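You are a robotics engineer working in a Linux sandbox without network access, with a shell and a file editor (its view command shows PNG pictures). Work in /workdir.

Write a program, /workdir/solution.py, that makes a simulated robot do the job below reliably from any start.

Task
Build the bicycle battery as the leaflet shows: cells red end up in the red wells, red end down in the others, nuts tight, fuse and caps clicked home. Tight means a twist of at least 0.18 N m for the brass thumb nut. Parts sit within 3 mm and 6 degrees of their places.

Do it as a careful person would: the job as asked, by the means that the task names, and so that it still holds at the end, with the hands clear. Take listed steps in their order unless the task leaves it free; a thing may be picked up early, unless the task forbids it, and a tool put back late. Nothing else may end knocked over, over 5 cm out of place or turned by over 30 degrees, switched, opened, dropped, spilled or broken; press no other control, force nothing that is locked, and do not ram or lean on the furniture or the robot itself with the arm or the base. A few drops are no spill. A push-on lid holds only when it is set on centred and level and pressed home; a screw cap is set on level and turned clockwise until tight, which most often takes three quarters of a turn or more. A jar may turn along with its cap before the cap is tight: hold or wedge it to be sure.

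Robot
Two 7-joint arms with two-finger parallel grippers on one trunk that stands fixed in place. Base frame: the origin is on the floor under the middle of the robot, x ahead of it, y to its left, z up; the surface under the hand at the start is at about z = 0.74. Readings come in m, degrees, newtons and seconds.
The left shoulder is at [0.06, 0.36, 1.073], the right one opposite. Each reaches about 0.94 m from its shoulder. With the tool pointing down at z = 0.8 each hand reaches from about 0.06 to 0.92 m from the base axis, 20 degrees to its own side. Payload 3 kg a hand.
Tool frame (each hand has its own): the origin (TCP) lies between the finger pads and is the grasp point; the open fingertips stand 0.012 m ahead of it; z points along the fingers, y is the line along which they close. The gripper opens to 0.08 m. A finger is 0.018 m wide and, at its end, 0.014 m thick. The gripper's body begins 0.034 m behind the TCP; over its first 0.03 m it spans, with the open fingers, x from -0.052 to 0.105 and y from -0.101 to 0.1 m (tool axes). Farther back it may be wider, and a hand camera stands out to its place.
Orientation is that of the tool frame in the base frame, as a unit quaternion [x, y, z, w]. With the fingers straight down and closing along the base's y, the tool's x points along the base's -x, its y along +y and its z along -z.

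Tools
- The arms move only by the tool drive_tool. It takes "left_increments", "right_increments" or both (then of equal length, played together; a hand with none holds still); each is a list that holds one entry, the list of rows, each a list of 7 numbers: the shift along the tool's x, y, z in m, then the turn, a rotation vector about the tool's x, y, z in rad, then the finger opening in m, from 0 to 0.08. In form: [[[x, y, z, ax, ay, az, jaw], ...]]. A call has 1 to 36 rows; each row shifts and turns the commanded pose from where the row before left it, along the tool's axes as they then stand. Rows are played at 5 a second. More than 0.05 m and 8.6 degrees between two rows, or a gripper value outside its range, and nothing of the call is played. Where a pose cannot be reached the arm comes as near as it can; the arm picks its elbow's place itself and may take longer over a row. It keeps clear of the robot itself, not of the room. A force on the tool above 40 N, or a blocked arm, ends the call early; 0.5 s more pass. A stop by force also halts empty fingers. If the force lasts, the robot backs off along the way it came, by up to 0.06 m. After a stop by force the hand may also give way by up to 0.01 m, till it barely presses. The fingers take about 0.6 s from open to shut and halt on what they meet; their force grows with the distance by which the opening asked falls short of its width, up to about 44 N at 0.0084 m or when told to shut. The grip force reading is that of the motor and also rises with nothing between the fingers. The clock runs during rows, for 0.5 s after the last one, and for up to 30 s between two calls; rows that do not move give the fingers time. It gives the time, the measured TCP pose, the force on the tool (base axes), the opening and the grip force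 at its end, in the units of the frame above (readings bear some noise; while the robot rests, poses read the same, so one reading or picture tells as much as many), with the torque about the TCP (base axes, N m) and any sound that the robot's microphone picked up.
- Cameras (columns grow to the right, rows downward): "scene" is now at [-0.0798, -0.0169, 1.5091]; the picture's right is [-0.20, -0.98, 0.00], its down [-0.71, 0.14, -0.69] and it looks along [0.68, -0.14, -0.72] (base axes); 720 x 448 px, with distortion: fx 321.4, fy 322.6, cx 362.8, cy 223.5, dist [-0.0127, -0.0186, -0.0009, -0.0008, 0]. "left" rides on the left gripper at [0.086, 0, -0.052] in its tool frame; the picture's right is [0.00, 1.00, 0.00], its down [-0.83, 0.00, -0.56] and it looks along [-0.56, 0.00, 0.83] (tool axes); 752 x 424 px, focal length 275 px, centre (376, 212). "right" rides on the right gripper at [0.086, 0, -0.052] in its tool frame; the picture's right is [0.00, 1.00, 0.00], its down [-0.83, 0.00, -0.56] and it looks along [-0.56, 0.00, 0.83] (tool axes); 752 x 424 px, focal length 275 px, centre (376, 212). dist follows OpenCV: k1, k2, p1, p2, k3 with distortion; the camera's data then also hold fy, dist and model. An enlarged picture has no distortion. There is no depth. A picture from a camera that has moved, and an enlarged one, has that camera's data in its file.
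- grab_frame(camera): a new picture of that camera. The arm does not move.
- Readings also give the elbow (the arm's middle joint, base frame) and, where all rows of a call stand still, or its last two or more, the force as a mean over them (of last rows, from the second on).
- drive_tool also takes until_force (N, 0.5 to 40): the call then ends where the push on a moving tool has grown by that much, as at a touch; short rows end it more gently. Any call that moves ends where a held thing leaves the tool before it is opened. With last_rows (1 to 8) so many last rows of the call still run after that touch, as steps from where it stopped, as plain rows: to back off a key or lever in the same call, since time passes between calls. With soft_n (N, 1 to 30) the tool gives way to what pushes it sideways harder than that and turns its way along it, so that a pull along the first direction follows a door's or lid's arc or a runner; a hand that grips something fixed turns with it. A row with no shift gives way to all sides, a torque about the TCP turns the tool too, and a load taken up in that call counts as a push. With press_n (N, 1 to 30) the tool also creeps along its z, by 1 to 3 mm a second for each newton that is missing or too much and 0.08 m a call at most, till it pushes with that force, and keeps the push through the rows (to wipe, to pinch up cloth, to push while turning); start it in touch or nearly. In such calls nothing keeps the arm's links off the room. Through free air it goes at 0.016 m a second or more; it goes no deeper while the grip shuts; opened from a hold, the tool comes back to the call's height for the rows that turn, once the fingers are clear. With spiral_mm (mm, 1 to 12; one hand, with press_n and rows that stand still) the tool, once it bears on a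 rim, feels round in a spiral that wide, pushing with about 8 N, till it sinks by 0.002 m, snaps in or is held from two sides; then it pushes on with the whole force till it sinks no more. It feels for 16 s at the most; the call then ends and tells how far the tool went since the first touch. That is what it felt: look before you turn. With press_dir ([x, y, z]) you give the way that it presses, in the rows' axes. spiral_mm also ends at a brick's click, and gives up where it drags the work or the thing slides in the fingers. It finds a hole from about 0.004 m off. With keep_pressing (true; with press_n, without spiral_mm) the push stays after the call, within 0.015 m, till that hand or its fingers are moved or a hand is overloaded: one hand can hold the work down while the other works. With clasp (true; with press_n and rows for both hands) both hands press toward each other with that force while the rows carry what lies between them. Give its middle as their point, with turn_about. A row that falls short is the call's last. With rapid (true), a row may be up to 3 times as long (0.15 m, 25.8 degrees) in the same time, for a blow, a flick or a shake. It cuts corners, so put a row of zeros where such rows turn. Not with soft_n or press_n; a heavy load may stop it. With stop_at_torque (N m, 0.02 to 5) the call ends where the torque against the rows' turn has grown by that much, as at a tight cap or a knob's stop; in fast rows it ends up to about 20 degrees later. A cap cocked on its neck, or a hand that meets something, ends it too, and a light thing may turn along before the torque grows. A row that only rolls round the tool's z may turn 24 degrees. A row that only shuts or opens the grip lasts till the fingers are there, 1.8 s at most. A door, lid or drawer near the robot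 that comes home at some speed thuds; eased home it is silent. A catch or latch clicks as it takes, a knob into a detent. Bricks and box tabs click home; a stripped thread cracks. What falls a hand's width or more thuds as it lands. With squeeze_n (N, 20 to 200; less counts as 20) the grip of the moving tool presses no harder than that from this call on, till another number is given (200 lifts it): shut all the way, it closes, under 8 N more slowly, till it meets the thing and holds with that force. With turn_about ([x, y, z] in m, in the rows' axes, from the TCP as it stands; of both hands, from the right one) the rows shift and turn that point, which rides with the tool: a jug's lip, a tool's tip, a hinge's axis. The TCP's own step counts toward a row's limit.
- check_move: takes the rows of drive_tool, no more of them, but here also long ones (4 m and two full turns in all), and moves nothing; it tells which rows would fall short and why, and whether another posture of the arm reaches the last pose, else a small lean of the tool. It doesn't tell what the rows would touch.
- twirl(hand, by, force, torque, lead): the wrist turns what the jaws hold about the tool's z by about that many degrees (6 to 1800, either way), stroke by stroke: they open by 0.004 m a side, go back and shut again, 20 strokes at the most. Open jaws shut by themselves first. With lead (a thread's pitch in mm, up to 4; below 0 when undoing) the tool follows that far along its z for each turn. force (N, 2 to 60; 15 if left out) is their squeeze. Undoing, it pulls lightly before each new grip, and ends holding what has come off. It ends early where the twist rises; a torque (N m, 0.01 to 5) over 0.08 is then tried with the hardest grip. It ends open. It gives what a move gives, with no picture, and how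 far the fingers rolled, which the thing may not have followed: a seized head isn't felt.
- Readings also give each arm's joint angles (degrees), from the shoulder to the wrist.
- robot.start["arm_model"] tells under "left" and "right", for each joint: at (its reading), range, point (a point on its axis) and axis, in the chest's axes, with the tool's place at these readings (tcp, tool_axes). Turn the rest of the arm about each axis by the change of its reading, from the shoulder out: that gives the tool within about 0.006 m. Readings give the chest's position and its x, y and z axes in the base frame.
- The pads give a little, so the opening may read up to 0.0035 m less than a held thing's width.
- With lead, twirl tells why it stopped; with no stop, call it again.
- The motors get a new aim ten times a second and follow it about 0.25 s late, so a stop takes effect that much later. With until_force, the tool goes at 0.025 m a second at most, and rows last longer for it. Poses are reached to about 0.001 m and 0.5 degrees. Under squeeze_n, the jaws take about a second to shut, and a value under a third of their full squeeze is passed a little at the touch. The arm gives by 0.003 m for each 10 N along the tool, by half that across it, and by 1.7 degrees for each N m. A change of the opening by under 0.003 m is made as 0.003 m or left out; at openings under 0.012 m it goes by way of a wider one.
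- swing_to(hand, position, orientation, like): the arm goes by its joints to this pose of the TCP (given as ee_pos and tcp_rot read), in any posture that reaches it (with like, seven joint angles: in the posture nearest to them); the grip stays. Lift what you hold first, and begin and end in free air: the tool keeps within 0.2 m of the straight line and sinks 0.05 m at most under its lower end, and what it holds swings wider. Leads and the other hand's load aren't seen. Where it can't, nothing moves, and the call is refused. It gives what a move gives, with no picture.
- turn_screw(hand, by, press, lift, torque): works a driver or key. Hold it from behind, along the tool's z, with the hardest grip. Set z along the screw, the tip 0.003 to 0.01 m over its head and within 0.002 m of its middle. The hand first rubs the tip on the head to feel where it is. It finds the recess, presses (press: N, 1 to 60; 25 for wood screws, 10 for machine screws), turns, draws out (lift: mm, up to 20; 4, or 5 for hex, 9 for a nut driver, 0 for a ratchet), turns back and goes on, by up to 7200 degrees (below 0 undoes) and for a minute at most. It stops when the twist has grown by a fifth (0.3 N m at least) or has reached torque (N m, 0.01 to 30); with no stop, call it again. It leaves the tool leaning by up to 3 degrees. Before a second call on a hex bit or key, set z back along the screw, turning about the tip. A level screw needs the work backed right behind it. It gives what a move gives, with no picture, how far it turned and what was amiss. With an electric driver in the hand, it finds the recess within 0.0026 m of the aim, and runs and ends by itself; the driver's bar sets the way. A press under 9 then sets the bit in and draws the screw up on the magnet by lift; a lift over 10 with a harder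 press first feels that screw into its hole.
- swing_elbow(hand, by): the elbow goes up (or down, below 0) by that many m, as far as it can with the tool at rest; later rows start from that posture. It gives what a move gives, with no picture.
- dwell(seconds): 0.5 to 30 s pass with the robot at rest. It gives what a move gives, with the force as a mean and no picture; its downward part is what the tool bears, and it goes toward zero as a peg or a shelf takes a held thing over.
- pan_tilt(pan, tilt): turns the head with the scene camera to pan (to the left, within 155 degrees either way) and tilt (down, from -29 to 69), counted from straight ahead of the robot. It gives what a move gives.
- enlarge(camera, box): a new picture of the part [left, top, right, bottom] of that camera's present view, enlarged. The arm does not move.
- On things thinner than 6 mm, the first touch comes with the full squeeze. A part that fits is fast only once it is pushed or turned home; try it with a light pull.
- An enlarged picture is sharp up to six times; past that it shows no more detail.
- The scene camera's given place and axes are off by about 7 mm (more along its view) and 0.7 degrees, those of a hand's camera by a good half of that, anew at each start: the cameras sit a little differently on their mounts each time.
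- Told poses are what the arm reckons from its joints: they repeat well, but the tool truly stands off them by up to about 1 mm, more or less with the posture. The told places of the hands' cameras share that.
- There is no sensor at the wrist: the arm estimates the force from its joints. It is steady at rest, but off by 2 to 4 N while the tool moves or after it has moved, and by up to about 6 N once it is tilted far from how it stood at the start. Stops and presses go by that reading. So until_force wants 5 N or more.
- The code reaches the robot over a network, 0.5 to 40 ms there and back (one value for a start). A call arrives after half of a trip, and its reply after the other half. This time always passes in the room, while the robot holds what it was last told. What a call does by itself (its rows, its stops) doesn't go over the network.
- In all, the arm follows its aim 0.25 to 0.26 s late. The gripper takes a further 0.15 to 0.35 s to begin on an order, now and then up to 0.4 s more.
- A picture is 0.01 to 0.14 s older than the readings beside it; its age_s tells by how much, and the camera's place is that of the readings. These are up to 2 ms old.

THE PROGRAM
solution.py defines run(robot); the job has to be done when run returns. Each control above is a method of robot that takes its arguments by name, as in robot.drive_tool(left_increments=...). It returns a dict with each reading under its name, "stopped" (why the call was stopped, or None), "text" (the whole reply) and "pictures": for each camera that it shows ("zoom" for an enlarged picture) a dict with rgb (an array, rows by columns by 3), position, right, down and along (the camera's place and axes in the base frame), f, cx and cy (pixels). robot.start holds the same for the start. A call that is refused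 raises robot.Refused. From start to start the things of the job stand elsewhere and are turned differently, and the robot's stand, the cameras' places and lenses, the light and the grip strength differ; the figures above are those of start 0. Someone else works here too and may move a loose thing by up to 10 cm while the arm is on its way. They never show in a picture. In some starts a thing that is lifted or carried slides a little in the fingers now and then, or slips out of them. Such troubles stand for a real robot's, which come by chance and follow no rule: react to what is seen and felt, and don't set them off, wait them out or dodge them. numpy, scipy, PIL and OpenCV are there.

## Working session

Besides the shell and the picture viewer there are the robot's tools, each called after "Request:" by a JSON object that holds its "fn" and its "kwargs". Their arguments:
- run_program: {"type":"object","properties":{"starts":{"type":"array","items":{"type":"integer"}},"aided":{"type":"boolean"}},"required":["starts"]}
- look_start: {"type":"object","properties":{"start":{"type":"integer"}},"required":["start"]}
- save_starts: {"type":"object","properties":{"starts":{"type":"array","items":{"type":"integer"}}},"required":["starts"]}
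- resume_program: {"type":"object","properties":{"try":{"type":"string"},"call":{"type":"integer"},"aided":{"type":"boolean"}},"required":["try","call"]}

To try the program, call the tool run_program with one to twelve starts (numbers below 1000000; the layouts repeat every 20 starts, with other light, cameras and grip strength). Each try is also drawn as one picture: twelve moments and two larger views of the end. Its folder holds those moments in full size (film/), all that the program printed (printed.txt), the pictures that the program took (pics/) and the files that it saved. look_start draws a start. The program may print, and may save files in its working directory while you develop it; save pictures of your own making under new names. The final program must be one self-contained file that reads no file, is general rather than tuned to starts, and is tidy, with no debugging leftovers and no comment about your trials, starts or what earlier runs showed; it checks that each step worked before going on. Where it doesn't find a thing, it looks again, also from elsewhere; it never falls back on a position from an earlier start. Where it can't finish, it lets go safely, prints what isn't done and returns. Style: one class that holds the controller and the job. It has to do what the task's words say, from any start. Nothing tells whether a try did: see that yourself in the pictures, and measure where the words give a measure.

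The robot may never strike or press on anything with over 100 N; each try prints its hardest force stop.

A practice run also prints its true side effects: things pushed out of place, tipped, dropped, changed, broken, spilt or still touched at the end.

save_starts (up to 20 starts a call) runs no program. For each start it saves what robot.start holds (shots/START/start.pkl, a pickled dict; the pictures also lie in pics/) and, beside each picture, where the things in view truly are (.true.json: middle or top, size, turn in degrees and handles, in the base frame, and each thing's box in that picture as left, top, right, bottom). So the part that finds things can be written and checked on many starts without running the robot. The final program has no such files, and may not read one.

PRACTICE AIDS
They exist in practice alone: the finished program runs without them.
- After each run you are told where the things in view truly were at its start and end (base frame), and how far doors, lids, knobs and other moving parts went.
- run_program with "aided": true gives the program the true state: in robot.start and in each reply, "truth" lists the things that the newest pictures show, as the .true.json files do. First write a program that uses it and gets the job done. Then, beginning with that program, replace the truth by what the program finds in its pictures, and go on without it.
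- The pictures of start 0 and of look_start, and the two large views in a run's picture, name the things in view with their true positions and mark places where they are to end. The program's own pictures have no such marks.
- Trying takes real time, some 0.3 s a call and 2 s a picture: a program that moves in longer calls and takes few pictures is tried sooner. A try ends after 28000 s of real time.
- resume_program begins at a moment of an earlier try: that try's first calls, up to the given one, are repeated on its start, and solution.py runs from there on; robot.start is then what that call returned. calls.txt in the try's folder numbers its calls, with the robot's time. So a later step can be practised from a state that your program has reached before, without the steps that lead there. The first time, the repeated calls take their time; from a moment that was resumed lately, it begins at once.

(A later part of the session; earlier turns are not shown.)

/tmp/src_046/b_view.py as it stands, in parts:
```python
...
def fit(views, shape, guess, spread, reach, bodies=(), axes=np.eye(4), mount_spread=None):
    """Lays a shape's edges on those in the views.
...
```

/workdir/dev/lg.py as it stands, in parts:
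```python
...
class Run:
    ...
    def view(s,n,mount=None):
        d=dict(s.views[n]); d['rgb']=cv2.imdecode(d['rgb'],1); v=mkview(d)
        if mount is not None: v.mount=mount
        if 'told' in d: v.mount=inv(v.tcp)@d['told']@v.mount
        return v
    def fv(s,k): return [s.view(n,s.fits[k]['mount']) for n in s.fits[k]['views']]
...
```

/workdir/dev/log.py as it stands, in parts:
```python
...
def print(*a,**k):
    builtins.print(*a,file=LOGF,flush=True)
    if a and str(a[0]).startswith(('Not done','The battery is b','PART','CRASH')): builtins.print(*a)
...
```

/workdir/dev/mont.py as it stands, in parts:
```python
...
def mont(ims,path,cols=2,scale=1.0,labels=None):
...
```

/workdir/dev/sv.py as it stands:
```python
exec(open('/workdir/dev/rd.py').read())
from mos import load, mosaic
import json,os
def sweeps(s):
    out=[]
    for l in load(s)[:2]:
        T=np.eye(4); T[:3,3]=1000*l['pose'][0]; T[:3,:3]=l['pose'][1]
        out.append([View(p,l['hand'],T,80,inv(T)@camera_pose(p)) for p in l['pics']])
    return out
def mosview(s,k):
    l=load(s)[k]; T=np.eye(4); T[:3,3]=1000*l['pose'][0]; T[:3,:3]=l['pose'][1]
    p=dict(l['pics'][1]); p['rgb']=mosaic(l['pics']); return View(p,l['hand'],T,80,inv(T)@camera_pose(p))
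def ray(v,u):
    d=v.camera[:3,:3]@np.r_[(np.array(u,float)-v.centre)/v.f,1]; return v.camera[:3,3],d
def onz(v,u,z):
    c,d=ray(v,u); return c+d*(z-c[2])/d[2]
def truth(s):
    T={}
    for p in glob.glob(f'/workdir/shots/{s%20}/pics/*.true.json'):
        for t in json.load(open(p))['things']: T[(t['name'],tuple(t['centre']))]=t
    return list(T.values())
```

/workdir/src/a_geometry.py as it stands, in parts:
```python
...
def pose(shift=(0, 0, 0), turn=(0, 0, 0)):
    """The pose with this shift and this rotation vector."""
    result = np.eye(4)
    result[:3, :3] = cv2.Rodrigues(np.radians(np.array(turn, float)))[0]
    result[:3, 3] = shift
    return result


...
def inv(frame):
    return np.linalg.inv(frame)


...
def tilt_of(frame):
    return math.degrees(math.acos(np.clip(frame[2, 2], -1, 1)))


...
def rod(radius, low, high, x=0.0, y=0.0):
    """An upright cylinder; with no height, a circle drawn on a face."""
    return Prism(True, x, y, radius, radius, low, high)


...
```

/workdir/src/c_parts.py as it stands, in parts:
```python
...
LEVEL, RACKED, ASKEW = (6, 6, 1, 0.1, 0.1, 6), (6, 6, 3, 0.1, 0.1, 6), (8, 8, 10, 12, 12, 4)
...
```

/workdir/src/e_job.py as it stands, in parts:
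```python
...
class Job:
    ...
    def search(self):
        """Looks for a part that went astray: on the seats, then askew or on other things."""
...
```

View /workdir/runs/054_start159/film.png

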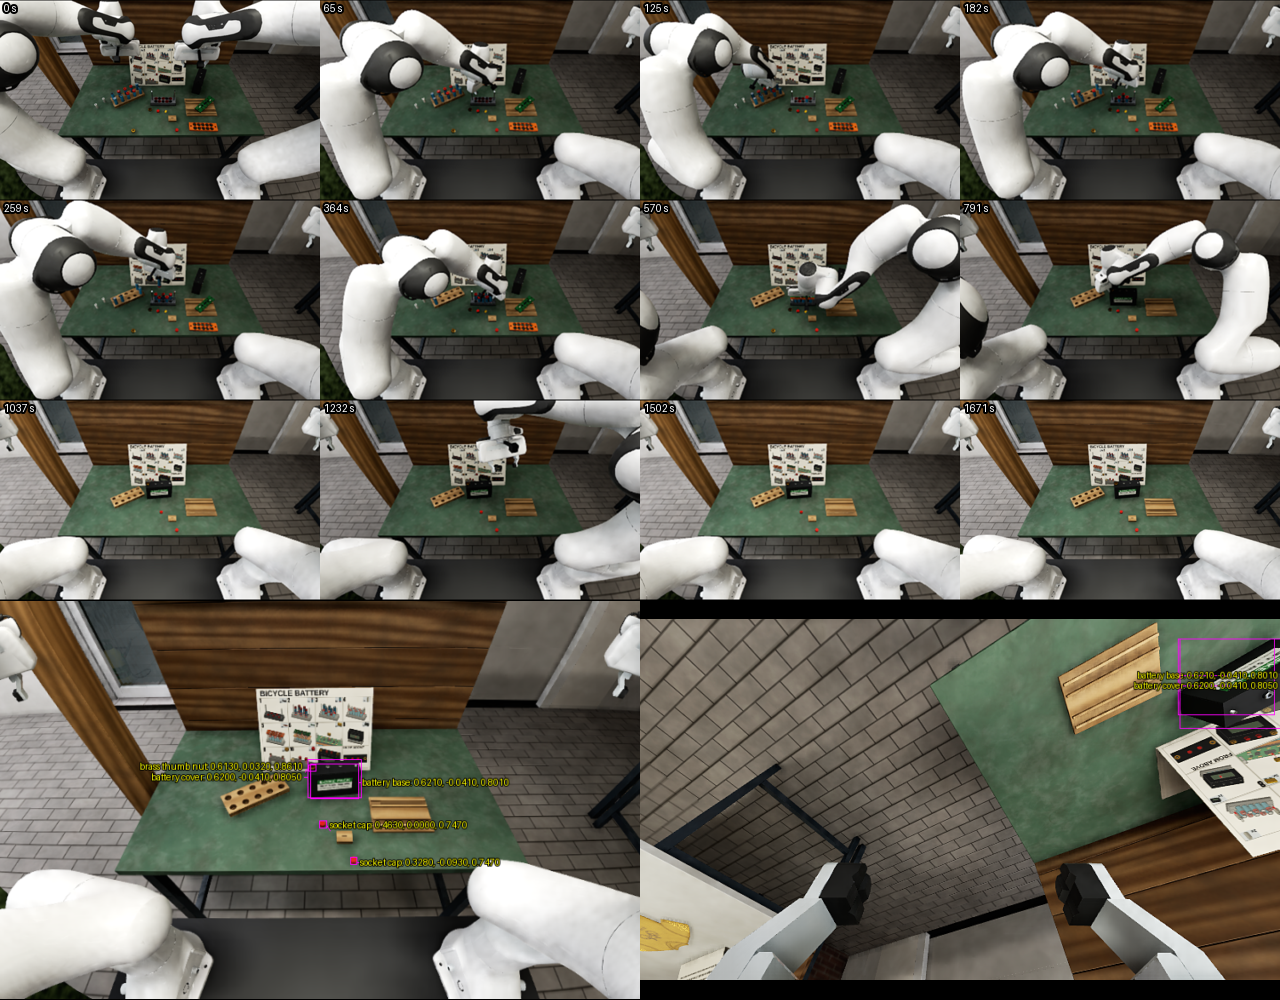

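```bash
cd /workdir && grep -n -A22 "c605\] INSERT" runs/054_start159/log.txt | cut -c1-230; sed -n '/^\[1279s/,$p' runs/054_start159/log.txt | grep -E "^\[|^[a-z ]+: |play|>>" | cut -c1-220 | head -30; head -3 runs/054_start159/calls.txt; grep -E "^(61[5-9]|620|7[2-7]) " runs/054_start159/calls.txt
```

```text
374:[1001s c605] INSERT nut [-74.   0.] cost 1.2 lift 0.4 slant 1 held [-1.03  0.03 -0.61]
375-      fit#353 measure_load v33 s=0.59 n=153 d=[-0.01  0.01  0.  ] r=[0.07 0.04 0.  ]
376-      fit#354 measure_load v33 s=0.72 n=151 d=[-1.34 -0.3  -0.84] r=[ 1.91  0.   -0.01]
377-      fit#355 measure_load v33 s=0.50 n=162 d=[2.66 0.78 3.07] r=[-0.63  0.12  0.  ]
378-      fit#356 measure_load v33 s=0.69 n=151 d=[-0.31 -0.05 -1.19] r=[-3.68  0.01  0.03]
379-      fit#357 measure_load v33 s=0.38 n=159 d=[1.13 0.29 1.43] r=[-0.26 -0.01  0.  ]
380-      fit#358 measure_load v33 s=0.65 n=149 d=[-0.64 -0.2  -3.17] r=[-8.4   0.04  0.06]
381-      fit#359 measure_load v33 s=0.32 n=150 d=[-1.34 -0.31  0.99] r=[-3.55  0.02  0.02]
382-      fit#360 measure_load v33 s=0.47 n=146 d=[-7.13 -1.75 -1.69] r=[ 1.23  0.02 -0.01]
383-      fit#361 measure_load v33 s=0.23 n=149 d=[-1.32 -0.29 -0.65] r=[-1.45  0.13  0.01]
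384-      fit#362 measure_load v33 s=0.30 n=154 d=[-0.3   0.04  0.15] r=[-4.17  0.15  0.03]
385-      fit#363 measure_load v33 s=0.37 n=155 d=[4.52 1.18 1.19] r=[ 0.53  0.13 -0.  ]
386-      fit#364 locate_battery v34 s=0.79 n=354 d=[ 0.02  0.96 -0.53] r=[0.06 0.03 0.11]
387-      fit#365 locate_battery v34 s=0.72 n=65 d=[-0.36 -0.13  0.02] r=[ 0.   -0.   -0.18]
388-      play c609 lower right ok=True {'until_force': 10} z=879.7 err=[-0.37  0.06 -0.11] rot=[0.17 0.35 0.14] F=[1.0, -1.1, -0.4] T=[0.1, 0.06, -0.12] jaw=22.4/34N None
389-      fit#366 locate_battery v35 s=0.75 n=304 d=[ 0.09  0.5  -0.37] r=[0.05 0.   0.14]
390-      fit#367 locate_battery v35 s=0.62 n=39 d=[-0.51  0.08  0.02] r=[-0.    0.   -0.26]
391-      play c615 push_in right ok=True {'until_force': 6} z=868.4 err=[ 0.01 -0.35  2.09] rot=[0.19 0.13 0.2 ] F=[-1.0, -1.1, 4.2] T=[-0.03, 0.15, 0.02] jaw=22.4/34N None
392-      play c616 screw_down right ok=True {'stop_at_torque': 0.3} z=868.0 err=[ 1.02 -0.37  1.14] rot=[-0.37 -0.1   0.03] F=[1.0, -3.2, 4.9] T=[0.05, -0.13, -0.1] jaw=22.4/35N None
393-      >> twist 0.01 [-0.03 -0.09  0.01] yaw 88.8
394-      fit#368 locate_battery v36 s=0.23 n=288 d=[-2.53 -1.17  0.09] r=[ 0.01 -0.    0.36]
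395-nut: the battery is not where it was seen
396-      >> ['heard: thud']
[1279s c778] STRAYS [(0.7, [574.0, -181.0, 748.0], 89)]
[1331s c783]    swing left [21.2, 53.2, 38.0, 72.7, -33.1, 65.1, 16.8] -> [46.0, 43.1, 0.7, 72.5, -0.8, 64.5, 1.8]
      play c788 lower right ok=True {'until_force': 10} z=843.6 err=[-0.49 -0.6   0.15] rot=[-0.04  0.35 -0.08] F=[-1.3, -3.5, 1.9] T=[0.41, -0.44, -0.36] jaw=36.4/0N None
nut: it is not where it was seen
[1358s c793]    swing left [9.4, -45.6, -27.1, 122.1, -19.4, 99.5, 16.5] -> [-35.4, -38.1, -0.6, 123.3, -0.4, 94.6, -5.7]
[1367s c810] identify 6s missing {'nut': 1} base (array([618.4 ,  13.91]), 95.4)
[1382s c827] identify 13s missing {'nut': 1} base (array([618.4 ,  13.92]), 95.4)
[1399s c837]    swing left [-6.6, -1.9, 39.4, 106.5, 8.6, 108.2, 12.8] -> [19.1, -1.4, 14.2, 106.4, 8.1, 108.1, 13.5]
[1405s c846] identify 19s missing {'nut': 1} base (array([618.4 ,  13.92]), 95.4)
[1432s c863] identify 26s missing {'nut': 1} base (array([618.4 ,  13.92]), 95.4)
[1466s c867] STRAYS [(0.7, [574.0, -181.0, 747.0], 89)]
      play c875 lower right ok=True {'until_force': 10} z=844.8 err=[ 0.93 -0.14  1.35] rot=[ 0.31 -0.11 -0.01] F=[-1.6, -2.5, -0.1] T=[0.33, -0.25, -0.3] jaw=35.8/0N None
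nut: it is not where it was seen
[1548s c895] identify 7s missing {'nut': 1} base (array([618.97,  13.98]), 95.5)
[1563s c912] identify 13s missing {'nut': 1} base (array([618.97,  13.98]), 95.5)
[1585s c929] identify 20s missing {} base (array([618.97,  13.98]), 95.5)
[1607s c931] NUDGE nut [627.36 131.95 751.99]
[1607s c931]    nudged False
[1607s c931] ROOM nut [627.36 131.95 751.99]
      play c934 lower left ok=True {'until_force': 10} z=850.0 err=[0.21 0.41 0.93] rot=[ 0.07  0.09 -0.13] F=[1.0, -1.7, -0.1] T=[0.17, 0.01, 0.21] jaw=80.0/0N None
      play c935 make_room left ok=True {'squeeze_n': 40} z=850.0 err=[-0.8 -0.2  0. ] rot=[-0.49 -0.02  0.4 ] F=[-3.1, -0.7, -0.3] T=[0.07, -0.07, 0.13] jaw=59.4/34N None
      play c936 make_room left ok=True {'until_force': 20} z=849.8 err=[ 1.9  4.  -0.2] rot=[-0.33  0.15 -0.4 ] F=[2.5, 5.3, -1.2] T=[0.16, 0.06, 0.12] jaw=59.4/34N None
[1635s c937]    slid True [  0. -60.]
nut: there was no room around it
[1646s c955] identify 6s missing {} base (array([620.99, -41.85]), 95.8)
[1656s c957] NUDGE nut [631.25 124.58 752.  ]
[1656s c957]    nudged False
[1656s c957] ROOM nut [631.25 124.58 752.  ]
[1656s c957]    slid False [0. 0.]
nut: no hand can take it
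1 0.1 s grab_frame
2 0.1 s grab_frame
3 3.0 s drive_tool
72 131.5 s drive_tool
73 134.2 s drive_tool
74 134.2 s enlarge
75 134.3 s enlarge
76 140.0 s drive_tool
77 140.0 s enlarge
615 1016.0 s drive_tool
616 1021.1 s drive_tool
617 1022.9 s drive_tool
618 1026.0 s drive_tool
619 1026.0 s enlarge
620 1027.5 s drive_tool
```

```bash
cd /workdir && python3 dev/lg.py 054_start159 v33 v34 v35 v36; cat src/d_arm.py | sed -n 1,84p
```

```text
# -------------------------------------------------------------------------------------- the arms


class Arm:
    """The kinematics of one arm, from the robot's own model of it."""

    def __init__(self, model, chest):
        self.rest = np.array(model["at"], float)
        self.limits = np.array(model["range"], float)
        self.points = carry(chest, 1000 * np.array(model["point"]))
        self.axes = np.array(model["axis"]) @ chest[:3, :3].T
        self.axes /= np.linalg.norm(self.axes, axis=1, keepdims=True)
        self.tool = pose(1000 * np.array(model["tcp"]))
        self.tool[:3, :3] = Rotation.from_matrix(np.array(model["tool_axes"]).T).as_matrix()
        self.tool = chest @ self.tool
        self.shoulder = self.points[0]
        self.senses = np.sign(self.axes[[0, 6], 2])

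    def forward(self, joints):
        """For rows of joint angles: the tool's poses and the joints' points and axes."""
        turn, shift = np.tile(np.eye(3), (len(joints), 1, 1)), np.zeros((len(joints), 3))
        points, axes = [], []
        for point, axis, angle in zip(self.points, self.axes, (joints - self.rest).T):
            points.append(turn @ point + shift)
            axes.append(turn @ axis)
            turn = turn @ Rotation.from_rotvec(angle[:, None] * axis, degrees=True).as_matrix()
            shift = points[-1] - turn @ point
        tools = np.tile(np.eye(4), (len(joints), 1, 1))
        tools[:, :3, :3], tools[:, :3, 3] = turn, shift
        return tools @ self.tool, np.stack(points, 1), np.stack(axes, 1)

    def bearing(self, tcp):
        return math.degrees(math.atan2(tcp[1, 3] - self.shoulder[1], tcp[0, 3] - self.shoulder[0]))

    def heading(self, tcp):
        """The tool's yaw, counted the way that the wrist can turn to it."""
        middle = self.bearing(tcp) + self.senses[1] * self.limits[6].mean()
        return middle + wrap(yaw_of(tcp) - middle)

    def rolls(self, joints):
        """By how many degrees the wrist can still roll anticlockwise (below 0) and clockwise."""
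        return np.sort(self.senses[1] * (joints[6] - self.limits[6]))

    def solve(self, goals):
        """Easy postures for the goals, and by how many degrees each keeps off the joints' limits."""
        goals = np.array(goals)
        joints = np.array([[self.senses[0] * self.bearing(g), 25, 0, 105, 0, 45,
                            self.senses[1] * (self.heading(g) - self.bearing(g))] for g in goals])
        low, high = self.limits[:, 0].copy(), self.limits[:, 1]
        low[3] = 28
        for ease in [0.3] * 24 + [0] * 6:
            tools, points, axes = self.forward(joints)
            turn = Rotation.from_matrix(goals[:, :3, :3] @ tools[:, :3, :3].transpose(0, 2, 1)).as_rotvec()
            miss = np.c_[(goals - tools)[:, :3, 3] / 300, turn]
            slope = np.concatenate([np.cross(axes, tools[:, None, :3, 3] - points) / 300, axes], 2)
            wish = np.maximum(low + 35 - joints, 0) - np.maximum(joints - high + 35, 0)
            wish = ease * np.radians(2 * wish - joints * (0, 0, 1, 0, 0.5, 0, 0))
            pull = np.linalg.solve(slope.transpose(0, 2, 1) @ slope + 0.003 * np.eye(6),
                                   (miss - np.einsum("nj,njk->nk", wish, slope))[..., None])
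            step = np.degrees(wish + (slope @ pull)[..., 0])
            joints += step / np.maximum(np.abs(step).max(1, keepdims=True) / 20, 1)
            joints = np.clip(joints, low, high)
        room = np.minimum(joints - low, high - joints).min(1)
        return joints, np.where(np.linalg.norm(miss, axis=1) < 0.004, room, -1.0)

    def drawn_in(self, tcp):
        """The same attitude of the tool, at a distance from the shoulder at which the arm moves freely."""
        out = tcp[:2, 3] - self.shoulder[:2]
        return at(*(out * (560 / norm(out) - 1))) @ tcp

    def path(self, start, goal, step, turn=8.4):
        """Poses from start to goal, a row apart."""
        first, last = self.heading(start), self.heading(goal)
        leaning = at(yaw=-first) @ start
        lean = twist(inv(leaning) @ at(yaw=-last) @ goal)[3:]
        shift = goal[:3, 3] - start[:3, 3]
        count = max(1, math.ceil(max(norm(shift) / step, (abs(last - first) + norm(lean)) / turn)))
        poses = []
        for share in np.arange(1, count + 1) / count:
            poses.append(at(yaw=first + share * (last - first)) @ leaning @ pose(turn=share * lean))
            poses[-1][:3, 3] = start[:3, 3] + share * shift
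        return poses
```

View /workdir/v/a.png

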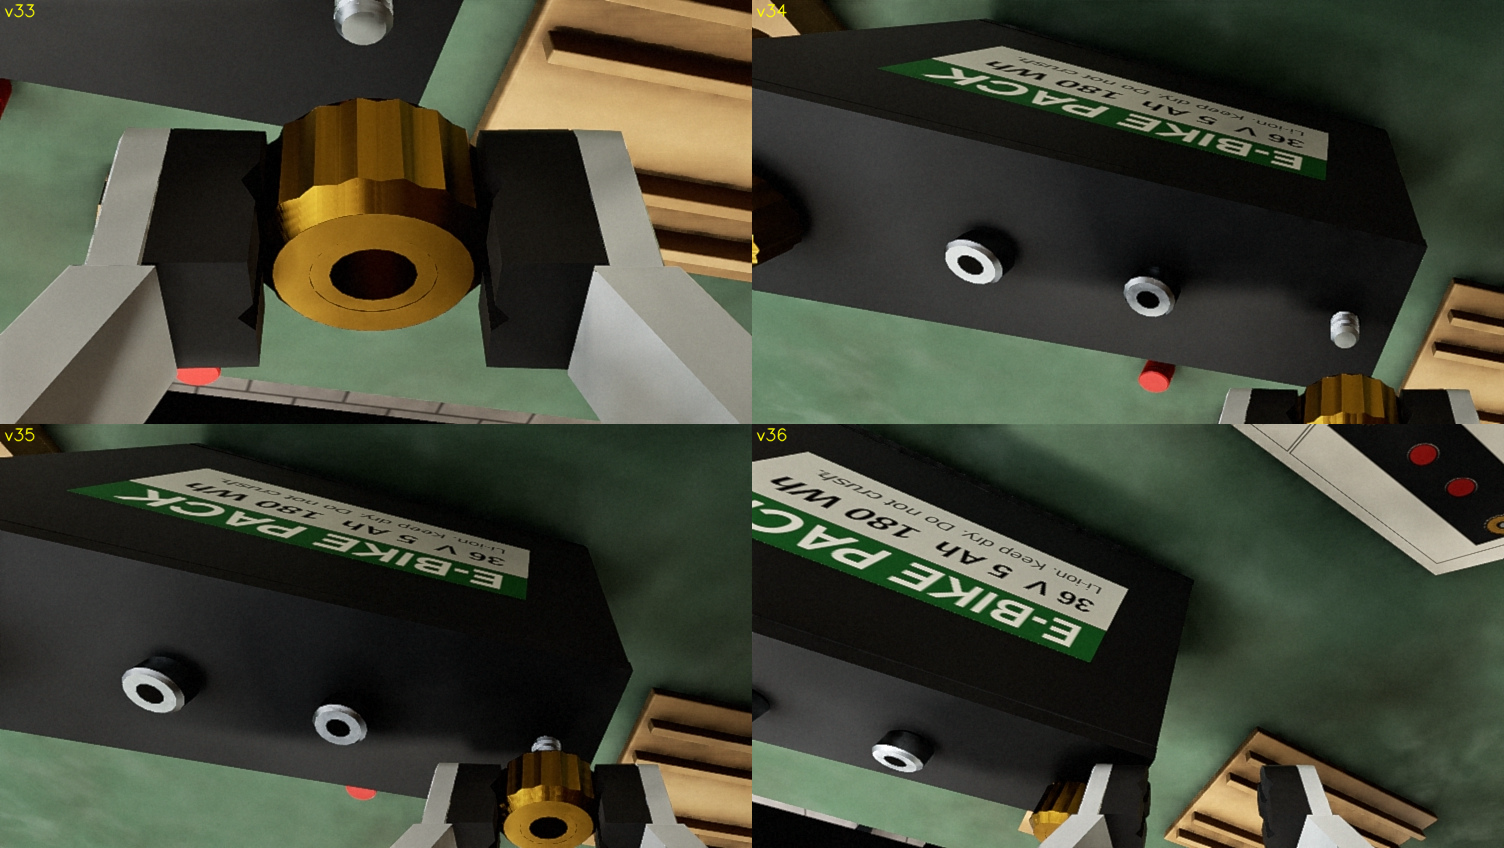

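```bash
cd /workdir && cat > /tmp/q.py <<'E'
import re,glob
rows=[]
for f in sorted(glob.glob('/workdir/runs/05[0-4]*/log.txt')):
    L=open(f).read().split('\n')
    for i,l in enumerate(L):
        if 'INSERT nut' in l:
            seg=[]
            for m in L[i+1:i+90]:
                if re.match(r'\[.*(DONE|GRASP|INSERT)|^nut: ',m): end=m; break
                seg.append(m)
            ml=[m for m in seg if 'measure_load' in m]
            ss=[float(re.search(r's=([\d.]+)',m)[1]) for m in ml]
            b=max(range(len(ss)),key=lambda k:ss[k]) if ss else 0
            pi=[m for m in seg if ' push_in ' in m]; sd=[m for m in seg if 'screw_down' in m and 'stop_at' in m]
            g=lambda m:(re.search(r'z=([\d.]+)',m)[1],re.search(r'F=\[(.*?)\]',m)[1])
            lb=[re.search(r's=([\d.]+) n=(\d+) d=\[(.*?)\]',m).groups() for m in seg if 'locate_battery' in m]
            if sd: print(f.split('/')[-2][4:],'ml',ss[0],ss[b],re.search(r'd=\[(.*?)\]',ml[b])[1] if b else '','| push',g(pi[-1])[0],len(pi),'| s1',*g(sd[0]),'| n',len(sd),'| lb',lb[4] if len(lb)>4 else '',end[:30] if 'DONE' not in end else '')
E
python3 /tmp/q.py | tail -48
```

```text
Traceback (most recent call last):
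  File "/tmp/q.py", line 17, in <module>
    if sd: print(f.split('/')[-2][4:],'ml',ss[0],ss[b],re.search(r'd=\[(.*?)\]',ml[b])[1] if b else '','| push',g(pi[-1])[0],len(pi),'| s1',*g(sd[0]),'| n',len(sd),'| lb',lb[4] if len(lb)>4 else '',end[:30] if 'DONE' not in end else '')
                                                                                                                                                                                                                                ^^^
NameError: name 'end' is not defined
```

```bash
cd /workdir && sed -i 's/            seg=\[\]/            seg=[]; end="DONE"/; s/L\[i+1:i+90\]/L[i+1:i+190]/' /tmp/q.py && python3 /tmp/q.py | tail -42 | tr -s ' '
```

```text
start143 ml 0.85 0.85 | push 876.5 1 | s1 875.6 0.6, -0.3, -1.6 | n 8 | lb ('0.77', '269', '-0.03 -0.14 -0.34') 
start143 ml 0.9 0.9 | push 874.6 1 | s1 874.1 0.8, -1.1, -0.5 | n 7 | lb ('0.72', '229', ' 0.1 0.64 -0.39') 
start147 ml 0.81 0.81 | push 876.5 1 | s1 875.3 3.1, -1.3, -2.4 | n 8 | lb ('0.66', '228', '-0.09 -0.28 -0.21') 
start147 ml 0.86 0.86 | push 875.9 1 | s1 874.7 0.8, -2.4, 1.3 | n 7 | lb ('0.71', '238', '-0.59 -2.43 -0.04') 
start148 ml 0.86 0.86 | push 876.7 1 | s1 876.0 0.5, 0.8, 1.2 | n 8 | lb ('0.61', '315', '-0.43 -0.24 0.59') 
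start148 ml 0.9 0.9 | push 876.2 1 | s1 875.6 2.3, -1.1, 0.2 | n 8 | lb ('0.74', '266', '-0.32 0.45 0.25') 
start149 ml 0.89 0.89 | push 876.0 1 | s1 874.9 1.3, 3.5, -3.1 | n 8 | lb ('0.79', '322', ' 1.07 -0.18 0.34') 
start149 ml 0.8 0.91 -0.71 -0.31 -1.2 | push 877.0 1 | s1 876.1 0.1, 4.7, -3.3 | n 8 | lb ('0.77', '350', '0. 0.36 0.28') 
start150 ml 0.81 0.81 | push 876.3 1 | s1 875.4 -0.7, -4.9, 2.0 | n 9 | lb ('0.64', '382', '-0.04 -0.82 -0.28') 
start150 ml 0.82 0.82 | push 875.6 1 | s1 874.8 -1.1, -1.9, 0.9 | n 9 | lb ('0.57', '364', '-0.68 -0.49 0.35') 
start151 ml 0.9 0.9 | push 876.4 1 | s1 875.0 -2.4, 0.4, 3.6 | n 9 | lb ('0.69', '343', ' 0.19 -0.71 -0.18') 
start151 ml 0.9 0.9 | push 874.8 1 | s1 873.9 2.0, 5.9, -1.3 | n 9 | lb ('0.65', '397', ' 1.47 0.56 -0.07') 
start152 ml 0.87 0.87 | push 875.5 1 | s1 874.7 1.1, 4.2, 0.8 | n 13 | lb ('0.71', '238', '-0.57 0.25 -0.42') 
start152 ml 0.87 0.87 | push 876.4 1 | s1 875.4 0.2, -0.3, 2.8 | n 8 | lb ('0.61', '217', '-0.3 0.5 0.2') 
start153 ml 0.85 0.85 | push 876.8 1 | s1 876.0 -0.1, -1.2, 1.5 | n 8 | lb ('0.66', '238', ' 0.64 -0.52 -0.18') 
start153 ml 0.84 0.84 | push 875.5 1 | s1 874.5 -4.9, -1.8, 1.4 | n 8 | lb ('0.77', '119', ' 0.14 -0.1 -0.04') 
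start155 ml 0.81 0.81 | push 876.1 1 | s1 875.5 2.0, 0.8, 0.8 | n 8 | lb ('0.73', '359', ' 0.03 -0.42 0.15') 
start155 ml 0.86 0.86 | push 876.0 1 | s1 875.2 1.3, -0.3, 1.5 | n 8 | lb ('0.83', '322', ' 0.29 -0.22 0.22') 
start158 ml 0.82 0.82 | push 875.0 1 | s1 873.9 -1.5, 0.9, -3.0 | n 13 | lb ('0.75', '150', ' 0.05 -0.03 0.01') 
start158 ml 0.84 0.84 | push 876.1 1 | s1 875.0 1.9, 2.4, -4.7 | n 9 | lb ('0.76', '233', '-0.84 -0.41 -0.24') 
start163 ml 0.8 0.91 -1.32 -0.27 -0.88 | push 876.7 1 | s1 875.6 2.3, -1.6, 1.8 | n 8 | lb ('0.78', '264', ' 0.47 -0.72 -0.03') 
start163 ml 0.88 0.88 | push 875.7 1 | s1 874.3 0.3, -1.2, -0.4 | n 7 | lb ('0.66', '155', '-0.05 -0.26 -0.31') 
start165 ml 0.83 0.83 | push 875.9 1 | s1 874.9 -4.0, -0.8, 1.5 | n 8 | lb ('0.73', '153', '-0.26 -0.6 -0.1 ') 
start165 ml 0.87 0.87 | push 875.2 1 | s1 874.2 1.9, -0.3, -2.0 | n 9 | lb ('0.69', '212', ' 0.7 -0.23 -0.2 ') 
start156 ml 0.81 0.81 | push 875.4 1 | s1 874.7 -1.9, -0.3, -0.4 | n 9 | lb ('0.69', '262', '-0.44 -0.75 -0.29') 
start156 ml 0.8 0.91 -3.17 -0.56 -1.14 | push 876.0 1 | s1 875.0 -0.4, -1.5, 1.2 | n 10 | lb ('0.64', '285', ' 0.26 -0.31 -0.08') 
start157 ml 0.89 0.89 | push 876.3 1 | s1 875.5 -1.9, 0.3, 0.2 | n 8 | lb ('0.75', '234', ' 0.08 -0.05 -0.14') 
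start157 ml 0.91 0.91 | push 875.5 1 | s1 874.7 3.1, -4.8, 0.7 | n 8 | lb ('0.52', '215', ' 0.06 -1.3 -0.38') 
start159 ml 0.85 0.85 | push 875.8 1 | s1 875.3 -2.3, 0.6, -1.0 | n 9 | lb ('0.65', '204', '-1.22 -1.12 -0.37') 
start161 ml 0.89 0.89 | push 875.6 1 | s1 875.0 2.4, 0.1, -1.6 | n 8 | lb ('0.81', '357', '-0.42 -0.54 -0.18') 
start161 ml 0.87 0.87 | push 875.9 1 | s1 875.0 0.8, 1.5, -0.9 | n 8 | lb ('0.75', '301', '-0.01 0.01 0.17') 
start167 ml 0.82 0.82 | push 875.5 1 | s1 874.3 3.1, -2.9, 0.6 | n 8 | lb ('0.71', '213', '-0.09 -0.29 -0.59') 
start167 ml 0.86 0.86 | push 874.8 1 | s1 873.7 -3.3, -3.1, 0.0 | n 7 | lb ('0.73', '238', '-0.45 -1.58 -0.08') 
start170 ml 0.85 0.85 | push 875.7 1 | s1 874.6 -1.8, 1.6, 0.0 | n 8 | lb ('0.71', '348', '-0.05 0.04 -0.32') 
start170 ml 0.88 0.88 | push 875.8 1 | s1 874.8 -1.5, -1.1, 0.3 | n 9 | lb ('0.67', '407', ' 0.23 0.23 -0.15') 
start174 ml 0.85 0.85 | push 876.4 1 | s1 875.6 4.7, 1.8, -0.3 | n 8 | lb ('0.78', '264', ' 0.9 1. -0.22') 
start174 ml 0.81 0.81 | push 875.9 1 | s1 874.8 0.7, -0.7, 0.2 | n 7 | lb ('0.63', '279', ' 0.07 -0.24 -0.26') 
start183 ml 0.81 0.81 | push 876.4 1 | s1 875.5 -0.4, -0.5, -0.2 | n 8 | lb ('0.73', '266', '-0.15 -0.34 0.27') 
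start183 ml 0.93 0.93 | push 874.4 1 | s1 873.7 0.5, 0.9, 2.0 | n 9 | lb ('0.77', '149', '-0.25 -0.07 -0.28') 
start159 ml 0.59 0.72 -1.34 -0.3 -0.84 | push 868.4 1 | s1 868.0 1.0, -3.2, 4.9 | n 1 | lb ('0.23', '288', '-2.53 -1.17 0.09') nut: the battery is not where 
```

```bash
cd /workdir && cat > /tmp/q.py <<'E'
import sys; sys.argv=['x']; exec(open('/workdir/dev/lg.py').read())
ims=[];lab=[]
for r in ['053_start159','053_start167','054_start159']:
    R=Run(r)
    for tag in ('inspect','measure_load'):
        ks=[k for k,f in enumerate(R.fits) if f['tag']==tag and abs(f['shape'][0].half_x-12.1)<.01]
        ns=sorted({R.fits[k]['views'][-1] for k in ks})
        n=ns[0] if r[:3]=='053' or tag!='inspect' else max(x for x in ns if x<33)
        ims.append(u8(R.view(n))[:,170:590]); lab.append(f'{r} {tag} v{n}')
mont(ims,'/workdir/v/a.png',cols=2,scale=1,labels=lab)
E
python3 /tmp/q.py; grep -h -c "" /dev/null; grep -lE "GRASP nut.* tilt (8|9)[0-9]" runs/*/log.txt
```

```text
0
runs/042_start134/log.txt
runs/053_start157/log.txt
```

View /workdir/v/a.png

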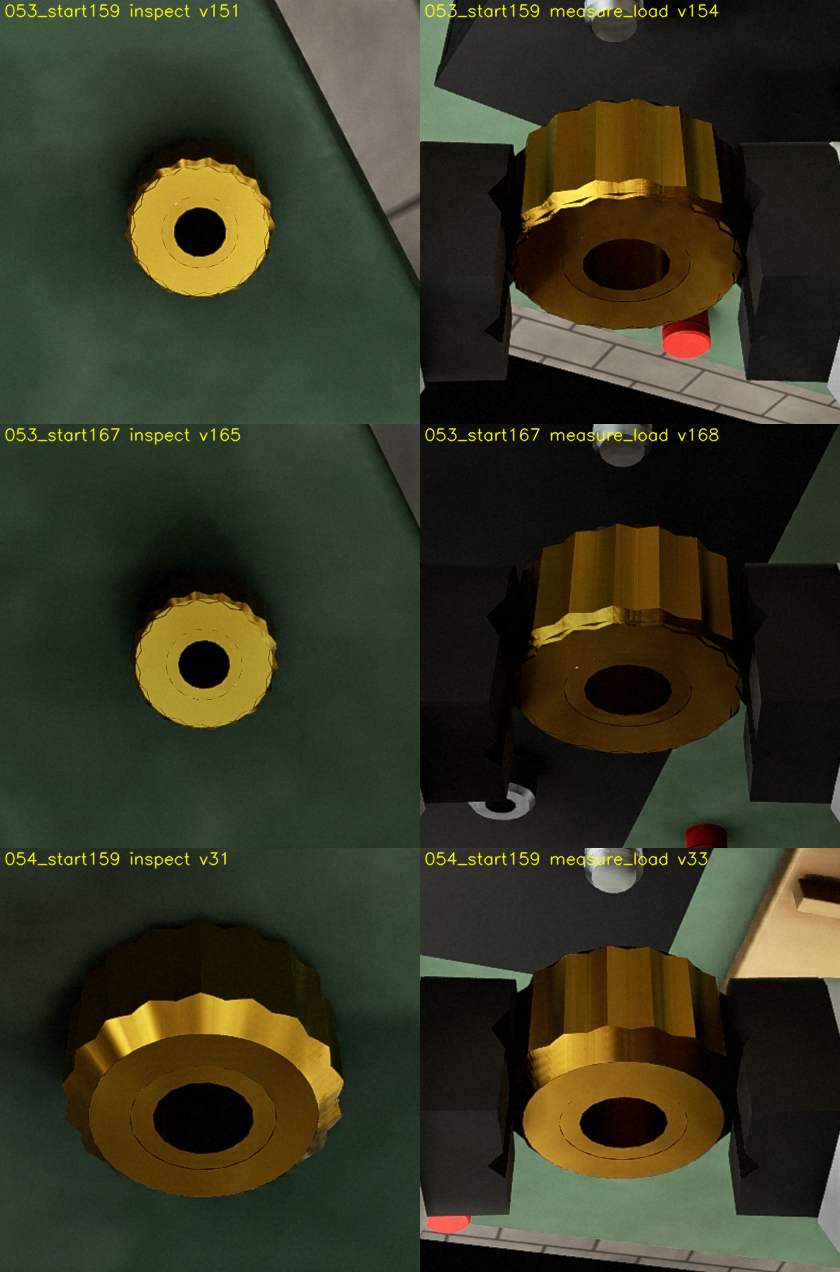

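```bash
cd /workdir && cat > /tmp/q.py <<'E'
import sys; sys.argv=['x']; exec(open('/workdir/dev/lg.py').read())
R=Run('054_start159')
FL=pose((0,0,12),(180,0,0))
ks=[k for k,f in enumerate(R.fits) if f['tag']=='inspect' and f['views'][-1]==31]
k=max(ks,key=lambda k:R.fits[k]['support']); f=R.fits[k]; V=R.fv(k); print(f['support'],f['views'])
for r in (9.6,9.9,10.2,10.5):
  for z in (2,2.5,3,3.5):
    sh=[rod(12.1,z,11.3),rod(11.43,12,12),rod(4.24,12,12),rod(r,0,0),rod(4.24,0,0)]
    a=fit(V,sh,f['pose']@FL,LEVEL,2); print(r,z,round(a.support,2),a.pose[:3,3].round(1),end=' | ')
  print()
E
python3 /tmp/q.py; grep -A3 -E "GRASP nut.* tilt (8|9)[0-9]" runs/042_start134/log.txt runs/053_start157/log.txt | grep -E "GRASP|fit" | cut -c1-200
```

```text
0.6378896882494005 [30, 31]
9.6 2 0.74 [505.    7.2 753.5] | 9.6 2.5 0.72 [505.1   7.2 753.6] | 9.6 3 0.66 [505.2   7.3 753.5] | 9.6 3.5 0.59 [505.    7.3 753.6] | 
9.9 2 0.82 [505.4   7.2 753.2] | 9.9 2.5 0.8 [505.4   7.2 753.4] | 9.9 3 0.71 [505.4   7.3 753.3] | 9.9 3.5 0.67 [505.4   7.3 753.3] | 
10.2 2 0.75 [505.4   7.3 753. ] | 10.2 2.5 0.7 [505.4   7.3 753.1] | 10.2 3 0.63 [505.6   7.4 753. ] | 10.2 3.5 0.61 [505.6   7.3 752.9] | 
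10.5 2 0.6 [505.5   7.3 752.7] | 10.5 2.5 0.55 [505.4   7.3 753.1] | 10.5 3 0.5 [505.7   7.4 752.6] | 10.5 3.5 0.45 [505.7   7.4 752.4] | 
runs/042_start134/log.txt:[1045s c647] GRASP nut left at [410.5  112.69 751.19] tilt 90 slant 45 grip [ 0.    0.   11.32] q [ 22.  29.  -0. 137.  69.  49.  19.]
runs/042_start134/log.txt-      fit#530 grasp v256 s=0.62 n=107 d=[ 0.02  0.33 -0.25] r=[0.01 0.91 0.  ]
runs/053_start157/log.txt:[1364s c753] GRASP nut right at [420.95  36.12 751.68] tilt 90 slant 45 grip [ 0.    0.   11.32] q [  4.  42.  38. 127.  86.  18.  27.]
runs/053_start157/log.txt-      fit#1058 grasp v322 s=0.62 n=111 d=[-0.41 -0.4  -0.12] r=[-0.05  2.76  0.  ]
```

```bash
cd /workdir && cat > /tmp/q.py <<'E'
import sys; sys.argv=['x']; exec(open('/workdir/dev/lg.py').read())
FL=pose((0,0,12),(180,0,0))
NEW=[rod(12.1,2.2,11.3),rod(11.43,12,12),rod(4.24,12,12),rod(9.9,0,0),rod(4.24,0,0)]
import collections; res=collections.defaultdict(list); odd=[]
for d in sorted(glob.glob('/workdir/runs/05[2-4]_*'))+['/workdir/runs/042_start134']:
    r=d.split('/')[-1]
    try: R=Run(r)
    except Exception: continue
    best={}
    for k,f in enumerate(R.fits):
        if f['tag'] in('inspect','grasp','measure_load','find_on_seat') and abs(f['shape'][0].half_x-12.1)<.01:
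            n=f['views'][-1],f['tag']
            if n not in best or f['support']>R.fits[best[n]]['support']: best[n]=k
    for (n,tag),k in best.items():
        f=R.fits[k]; V=R.fv(k)
        if tag=='find_on_seat' and n%3: continue
        o=fit(V,f['shape'],f['guess'],f['spread'],f['reach'],f['bodies'],f['axes'])
        a=fit(V,NEW,f['guess'],f['spread'],f['reach'],f['bodies'],f['axes'])
        row=[o.support,a.support,*(inv(V[-1].tcp)@a.pose-inv(V[-1].tcp)@o.pose)[:3,3]]
        if tag=='inspect':
            b=fit(V,NEW,a.pose@FL,f['spread'],2,f['bodies']); row.append(a.support-b.support); tag+=str(len(V))
            if a.support-b.support<0.08 and a.support>.4 or tilt_of(a.pose)>20: odd.append((r,n,len(V),round(tilt_of(a.pose)),round(a.support,2),round(b.support,2)))
        res[tag].append(row)
for t,a in res.items(): print(t,len(a)); print(np.percentile(a,[5,50,95],axis=0).round(2))
for o in odd: print(o)
E
python3 /tmp/q.py
```

```text
inspect1 72
[[  0.47   0.35  -6.07  -1.55 -11.05  -0.11]
 [  0.78   0.75   0.15   0.    -0.28   0.18]
 [  0.84   0.83   3.92   1.07   9.98   0.3 ]]
inspect2 52
[[ 0.46  0.42 -4.16 -1.64 -0.6   0.07]
 [ 0.79  0.75  0.17  0.   -0.1   0.2 ]
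 [ 0.84  0.82  0.75  0.12  3.61  0.26]]
grasp 48
[[ 0.59  0.51  0.29 -0.05 -0.67]
 [ 0.84  0.73  0.88  0.01 -0.45]
 [ 0.89  0.81  1.47  0.07  0.2 ]]
measure_load 40
[[ 0.79  0.62  0.09 -0.05 -2.48]
 [ 0.86  0.71  0.12 -0.   -0.01]
 [ 0.91  0.81  4.4   0.02  0.  ]]
find_on_seat 114
[[ 0.7   0.64  0.17 -0.09 -0.57]
 [ 0.78  0.76  0.66 -0.   -0.35]
 [ 0.84  0.83  1.13  0.07 -0.1 ]]
('052_start150', 174, 1, 17, 0.45, 0.38)
('053_start157', 242, 1, 87, 0.66, 0.71)
('053_start157', 257, 1, 92, 0.55, 0.66)
('053_start157', 258, 1, 91, 0.46, 0.47)
('053_start157', 259, 2, 87, 0.57, 0.53)
('053_start157', 260, 1, 93, 0.51, 0.72)
('053_start157', 275, 1, 90, 0.5, 0.71)
('053_start157', 290, 1, 87, 0.7, 0.71)
('053_start157', 305, 1, 87, 0.72, 0.7)
('053_start157', 320, 1, 87, 0.61, 0.55)
('053_start157', 321, 2, 88, 0.57, 0.44)
('053_start159', 193, 1, 22, 0.49, 0.55)
('053_start159', 208, 1, 28, 0.42, 0.46)
('053_start159', 267, 1, 77, 0.52, 0.52)
('053_start159', 268, 1, 86, 0.31, 0.43)
('053_start159', 269, 2, 81, 0.28, 0.2)
('053_start159', 284, 1, 90, 0.42, 0.45)
('053_start159', 327, 1, 118, 0.32, 0.42)
('053_start159', 386, 1, 112, 0.47, 0.43)
('053_start159', 445, 1, 100, 0.27, 0.33)
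('054_start159', 0, 1, 22, 0.51, 0.57)
('054_start159', 15, 1, 19, 0.52, 0.58)
('054_start159', 30, 1, 0, 0.57, 0.86)
('054_start159', 31, 2, 3, 0.59, 0.83)
('054_start159', 95, 1, 79, 0.19, 0.14)
('054_start159', 154, 1, 77, 0.52, 0.51)
('054_start159', 155, 1, 81, 0.53, 0.52)
('054_start159', 156, 2, 81, 0.33, 0.21)
('054_start159', 215, 1, 77, 0.5, 0.52)
('054_start159', 216, 1, 81, 0.6, 0.53)
('054_start159', 217, 2, 84, 0.33, 0.28)
('054_start159', 260, 1, 91, 0.4, 0.43)
('054_start159', 275, 1, 94, 0.38, 0.37)
('042_start134', 254, 1, 86, 0.62, 0.48)
('042_start134', 255, 2, 89, 0.63, 0.51)
('042_start134', 258, 2, 19, 0.48, 0.41)
```

```bash
cd /workdir && for z in 0 -1.2; do sed "s/^NEW=.*/NEW=[rod(12.1,0.8,11.3),rod(11.43,12,12),rod(4.24,12,12),rod(9.9,$z,$z),rod(4.24,$z,$z)]; FL=pose((0,0,12+$z),(180,0,0))/" /tmp/q.py > /tmp/q$z.py; python3 /tmp/q$z.py > /tmp/o$z.txt & done; wait; paste <(cut -c1-52 /tmp/o0.txt | awk '{printf "%-52s\n",$0}') /tmp/o-1.2.txt | grep -v "053_start159\|, 9[0-9], 0.[1-4]"
```

```text
inspect1 72                                         	inspect1 72
[[ 0.47  0.38 -5.06 -1.2  -0.75 -0.11]              	[[  0.47   0.32 -10.83  -1.89  -1.86  -0.22]
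 [ 0.78  0.77  0.    0.    0.    0.18]              	 [  0.78   0.77   0.     0.     0.     0.21]
 [ 0.84  0.83  0.99  0.65  9.91  0.3 ]]             	 [  0.84   0.83   0.54   0.34  21.55   0.31]]
inspect2 52                                         	inspect2 52
[[ 0.46  0.44 -5.05 -1.47 -0.   -0.02]              	[[ 0.46  0.42 -1.95 -0.05 -0.   -0.02]
 [ 0.79  0.79  0.    0.    0.    0.22]              	 [ 0.79  0.79  0.    0.    0.    0.23]
 [ 0.84  0.84  0.    0.    4.37  0.26]]             	 [ 0.84  0.84  0.01  0.01  1.19  0.29]]
grasp 48                                            	grasp 48
[[0.59 0.55 0.   0.   0.  ]                         	[[ 0.59  0.64 -0.28 -0.03 -0.09]
 [0.84 0.84 0.   0.   0.  ]                         	 [ 0.84  0.87 -0.14 -0.    0.06]
 [0.89 0.89 0.05 0.01 0.  ]]                        	 [ 0.89  0.91  0.17  0.01  0.14]]
measure_load 40                                     	measure_load 40
[[0.79 0.79 0.   0.   0.  ]                         	[[ 0.79  0.79 -0.05 -0.02 -0.06]
 [0.86 0.86 0.   0.   0.  ]                         	 [ 0.86  0.88 -0.03 -0.   -0.  ]
 [0.91 0.91 0.   0.   0.  ]]                        	 [ 0.91  0.91  0.11  0.01  0.  ]]
find_on_seat 114                                    	find_on_seat 114
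[[0.7  0.7  0.   0.   0.  ]                         	[[ 0.7   0.7  -0.31 -0.02  0.  ]
 [0.78 0.78 0.   0.   0.  ]                         	 [ 0.78  0.77 -0.11  0.    0.05]
 [0.84 0.84 0.   0.   0.  ]]                        	 [ 0.84  0.83  0.    0.02  0.14]]
('053_start157', 242, 1, 77, 0.38, 0.43)            	('053_start157', 242, 1, 86, 0.59, 0.76)
('053_start157', 257, 1, 92, 0.66, 0.77)            	('053_start157', 257, 1, 90, 0.51, 0.74)
('053_start157', 258, 1, 88, 0.58, 0.49)            	('053_start157', 258, 1, 88, 0.59, 0.56)
('053_start157', 259, 2, 89, 0.55, 0.66)            	('053_start157', 259, 2, 89, 0.53, 0.59)
('053_start157', 260, 1, 93, 0.67, 0.78)            	('053_start157', 260, 1, 90, 0.54, 0.77)
('053_start157', 275, 1, 92, 0.7, 0.81)             	('053_start157', 275, 1, 92, 0.54, 0.81)
('053_start157', 290, 1, 90, 0.53, 0.69)            	('053_start157', 290, 1, 85, 0.56, 0.67)
('053_start157', 320, 1, 87, 0.63, 0.65)            	('053_start157', 320, 1, 87, 0.66, 0.58)
('053_start157', 321, 2, 91, 0.62, 0.64)            	('053_start157', 321, 2, 90, 0.73, 0.54)
('054_start159', 0, 1, 23, 0.58, 0.52)              	('054_start159', 0, 1, 23, 0.58, 0.52)
('054_start159', 15, 1, 19, 0.48, 0.63)             	('054_start159', 15, 1, 19, 0.48, 0.55)
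('054_start159', 31, 2, 2, 0.65, 0.67)              	('054_start159', 31, 2, 2, 0.65, 0.87)
('054_start159', 95, 1, 81, 0.2, 0.2)               	('054_start159', 95, 1, 81, 0.23, 0.17)
('054_start159', 154, 1, 77, 0.63, 0.58)            	('054_start159', 154, 1, 77, 0.58, 0.51)
('054_start159', 155, 1, 82, 0.69, 0.65)            	('054_start159', 155, 1, 81, 0.6, 0.53)
('054_start159', 156, 2, 85, 0.35, 0.35)            	('054_start159', 156, 2, 81, 0.37, 0.37)
('054_start159', 215, 1, 76, 0.7, 0.66)             	('054_start159', 215, 1, 76, 0.57, 0.53)
('054_start159', 216, 1, 82, 0.7, 0.62)             	('054_start159', 216, 1, 81, 0.63, 0.54)
('054_start159', 217, 2, 84, 0.41, 0.37)            	('054_start159', 217, 2, 80, 0.33, 0.29)
('042_start134', 254, 1, 93, 0.65, 0.59)            	('042_start134', 254, 1, 87, 0.76, 0.58)
('042_start134', 255, 2, 92, 0.59, 0.66)            	('042_start134', 255, 2, 90, 0.75, 0.5)
```

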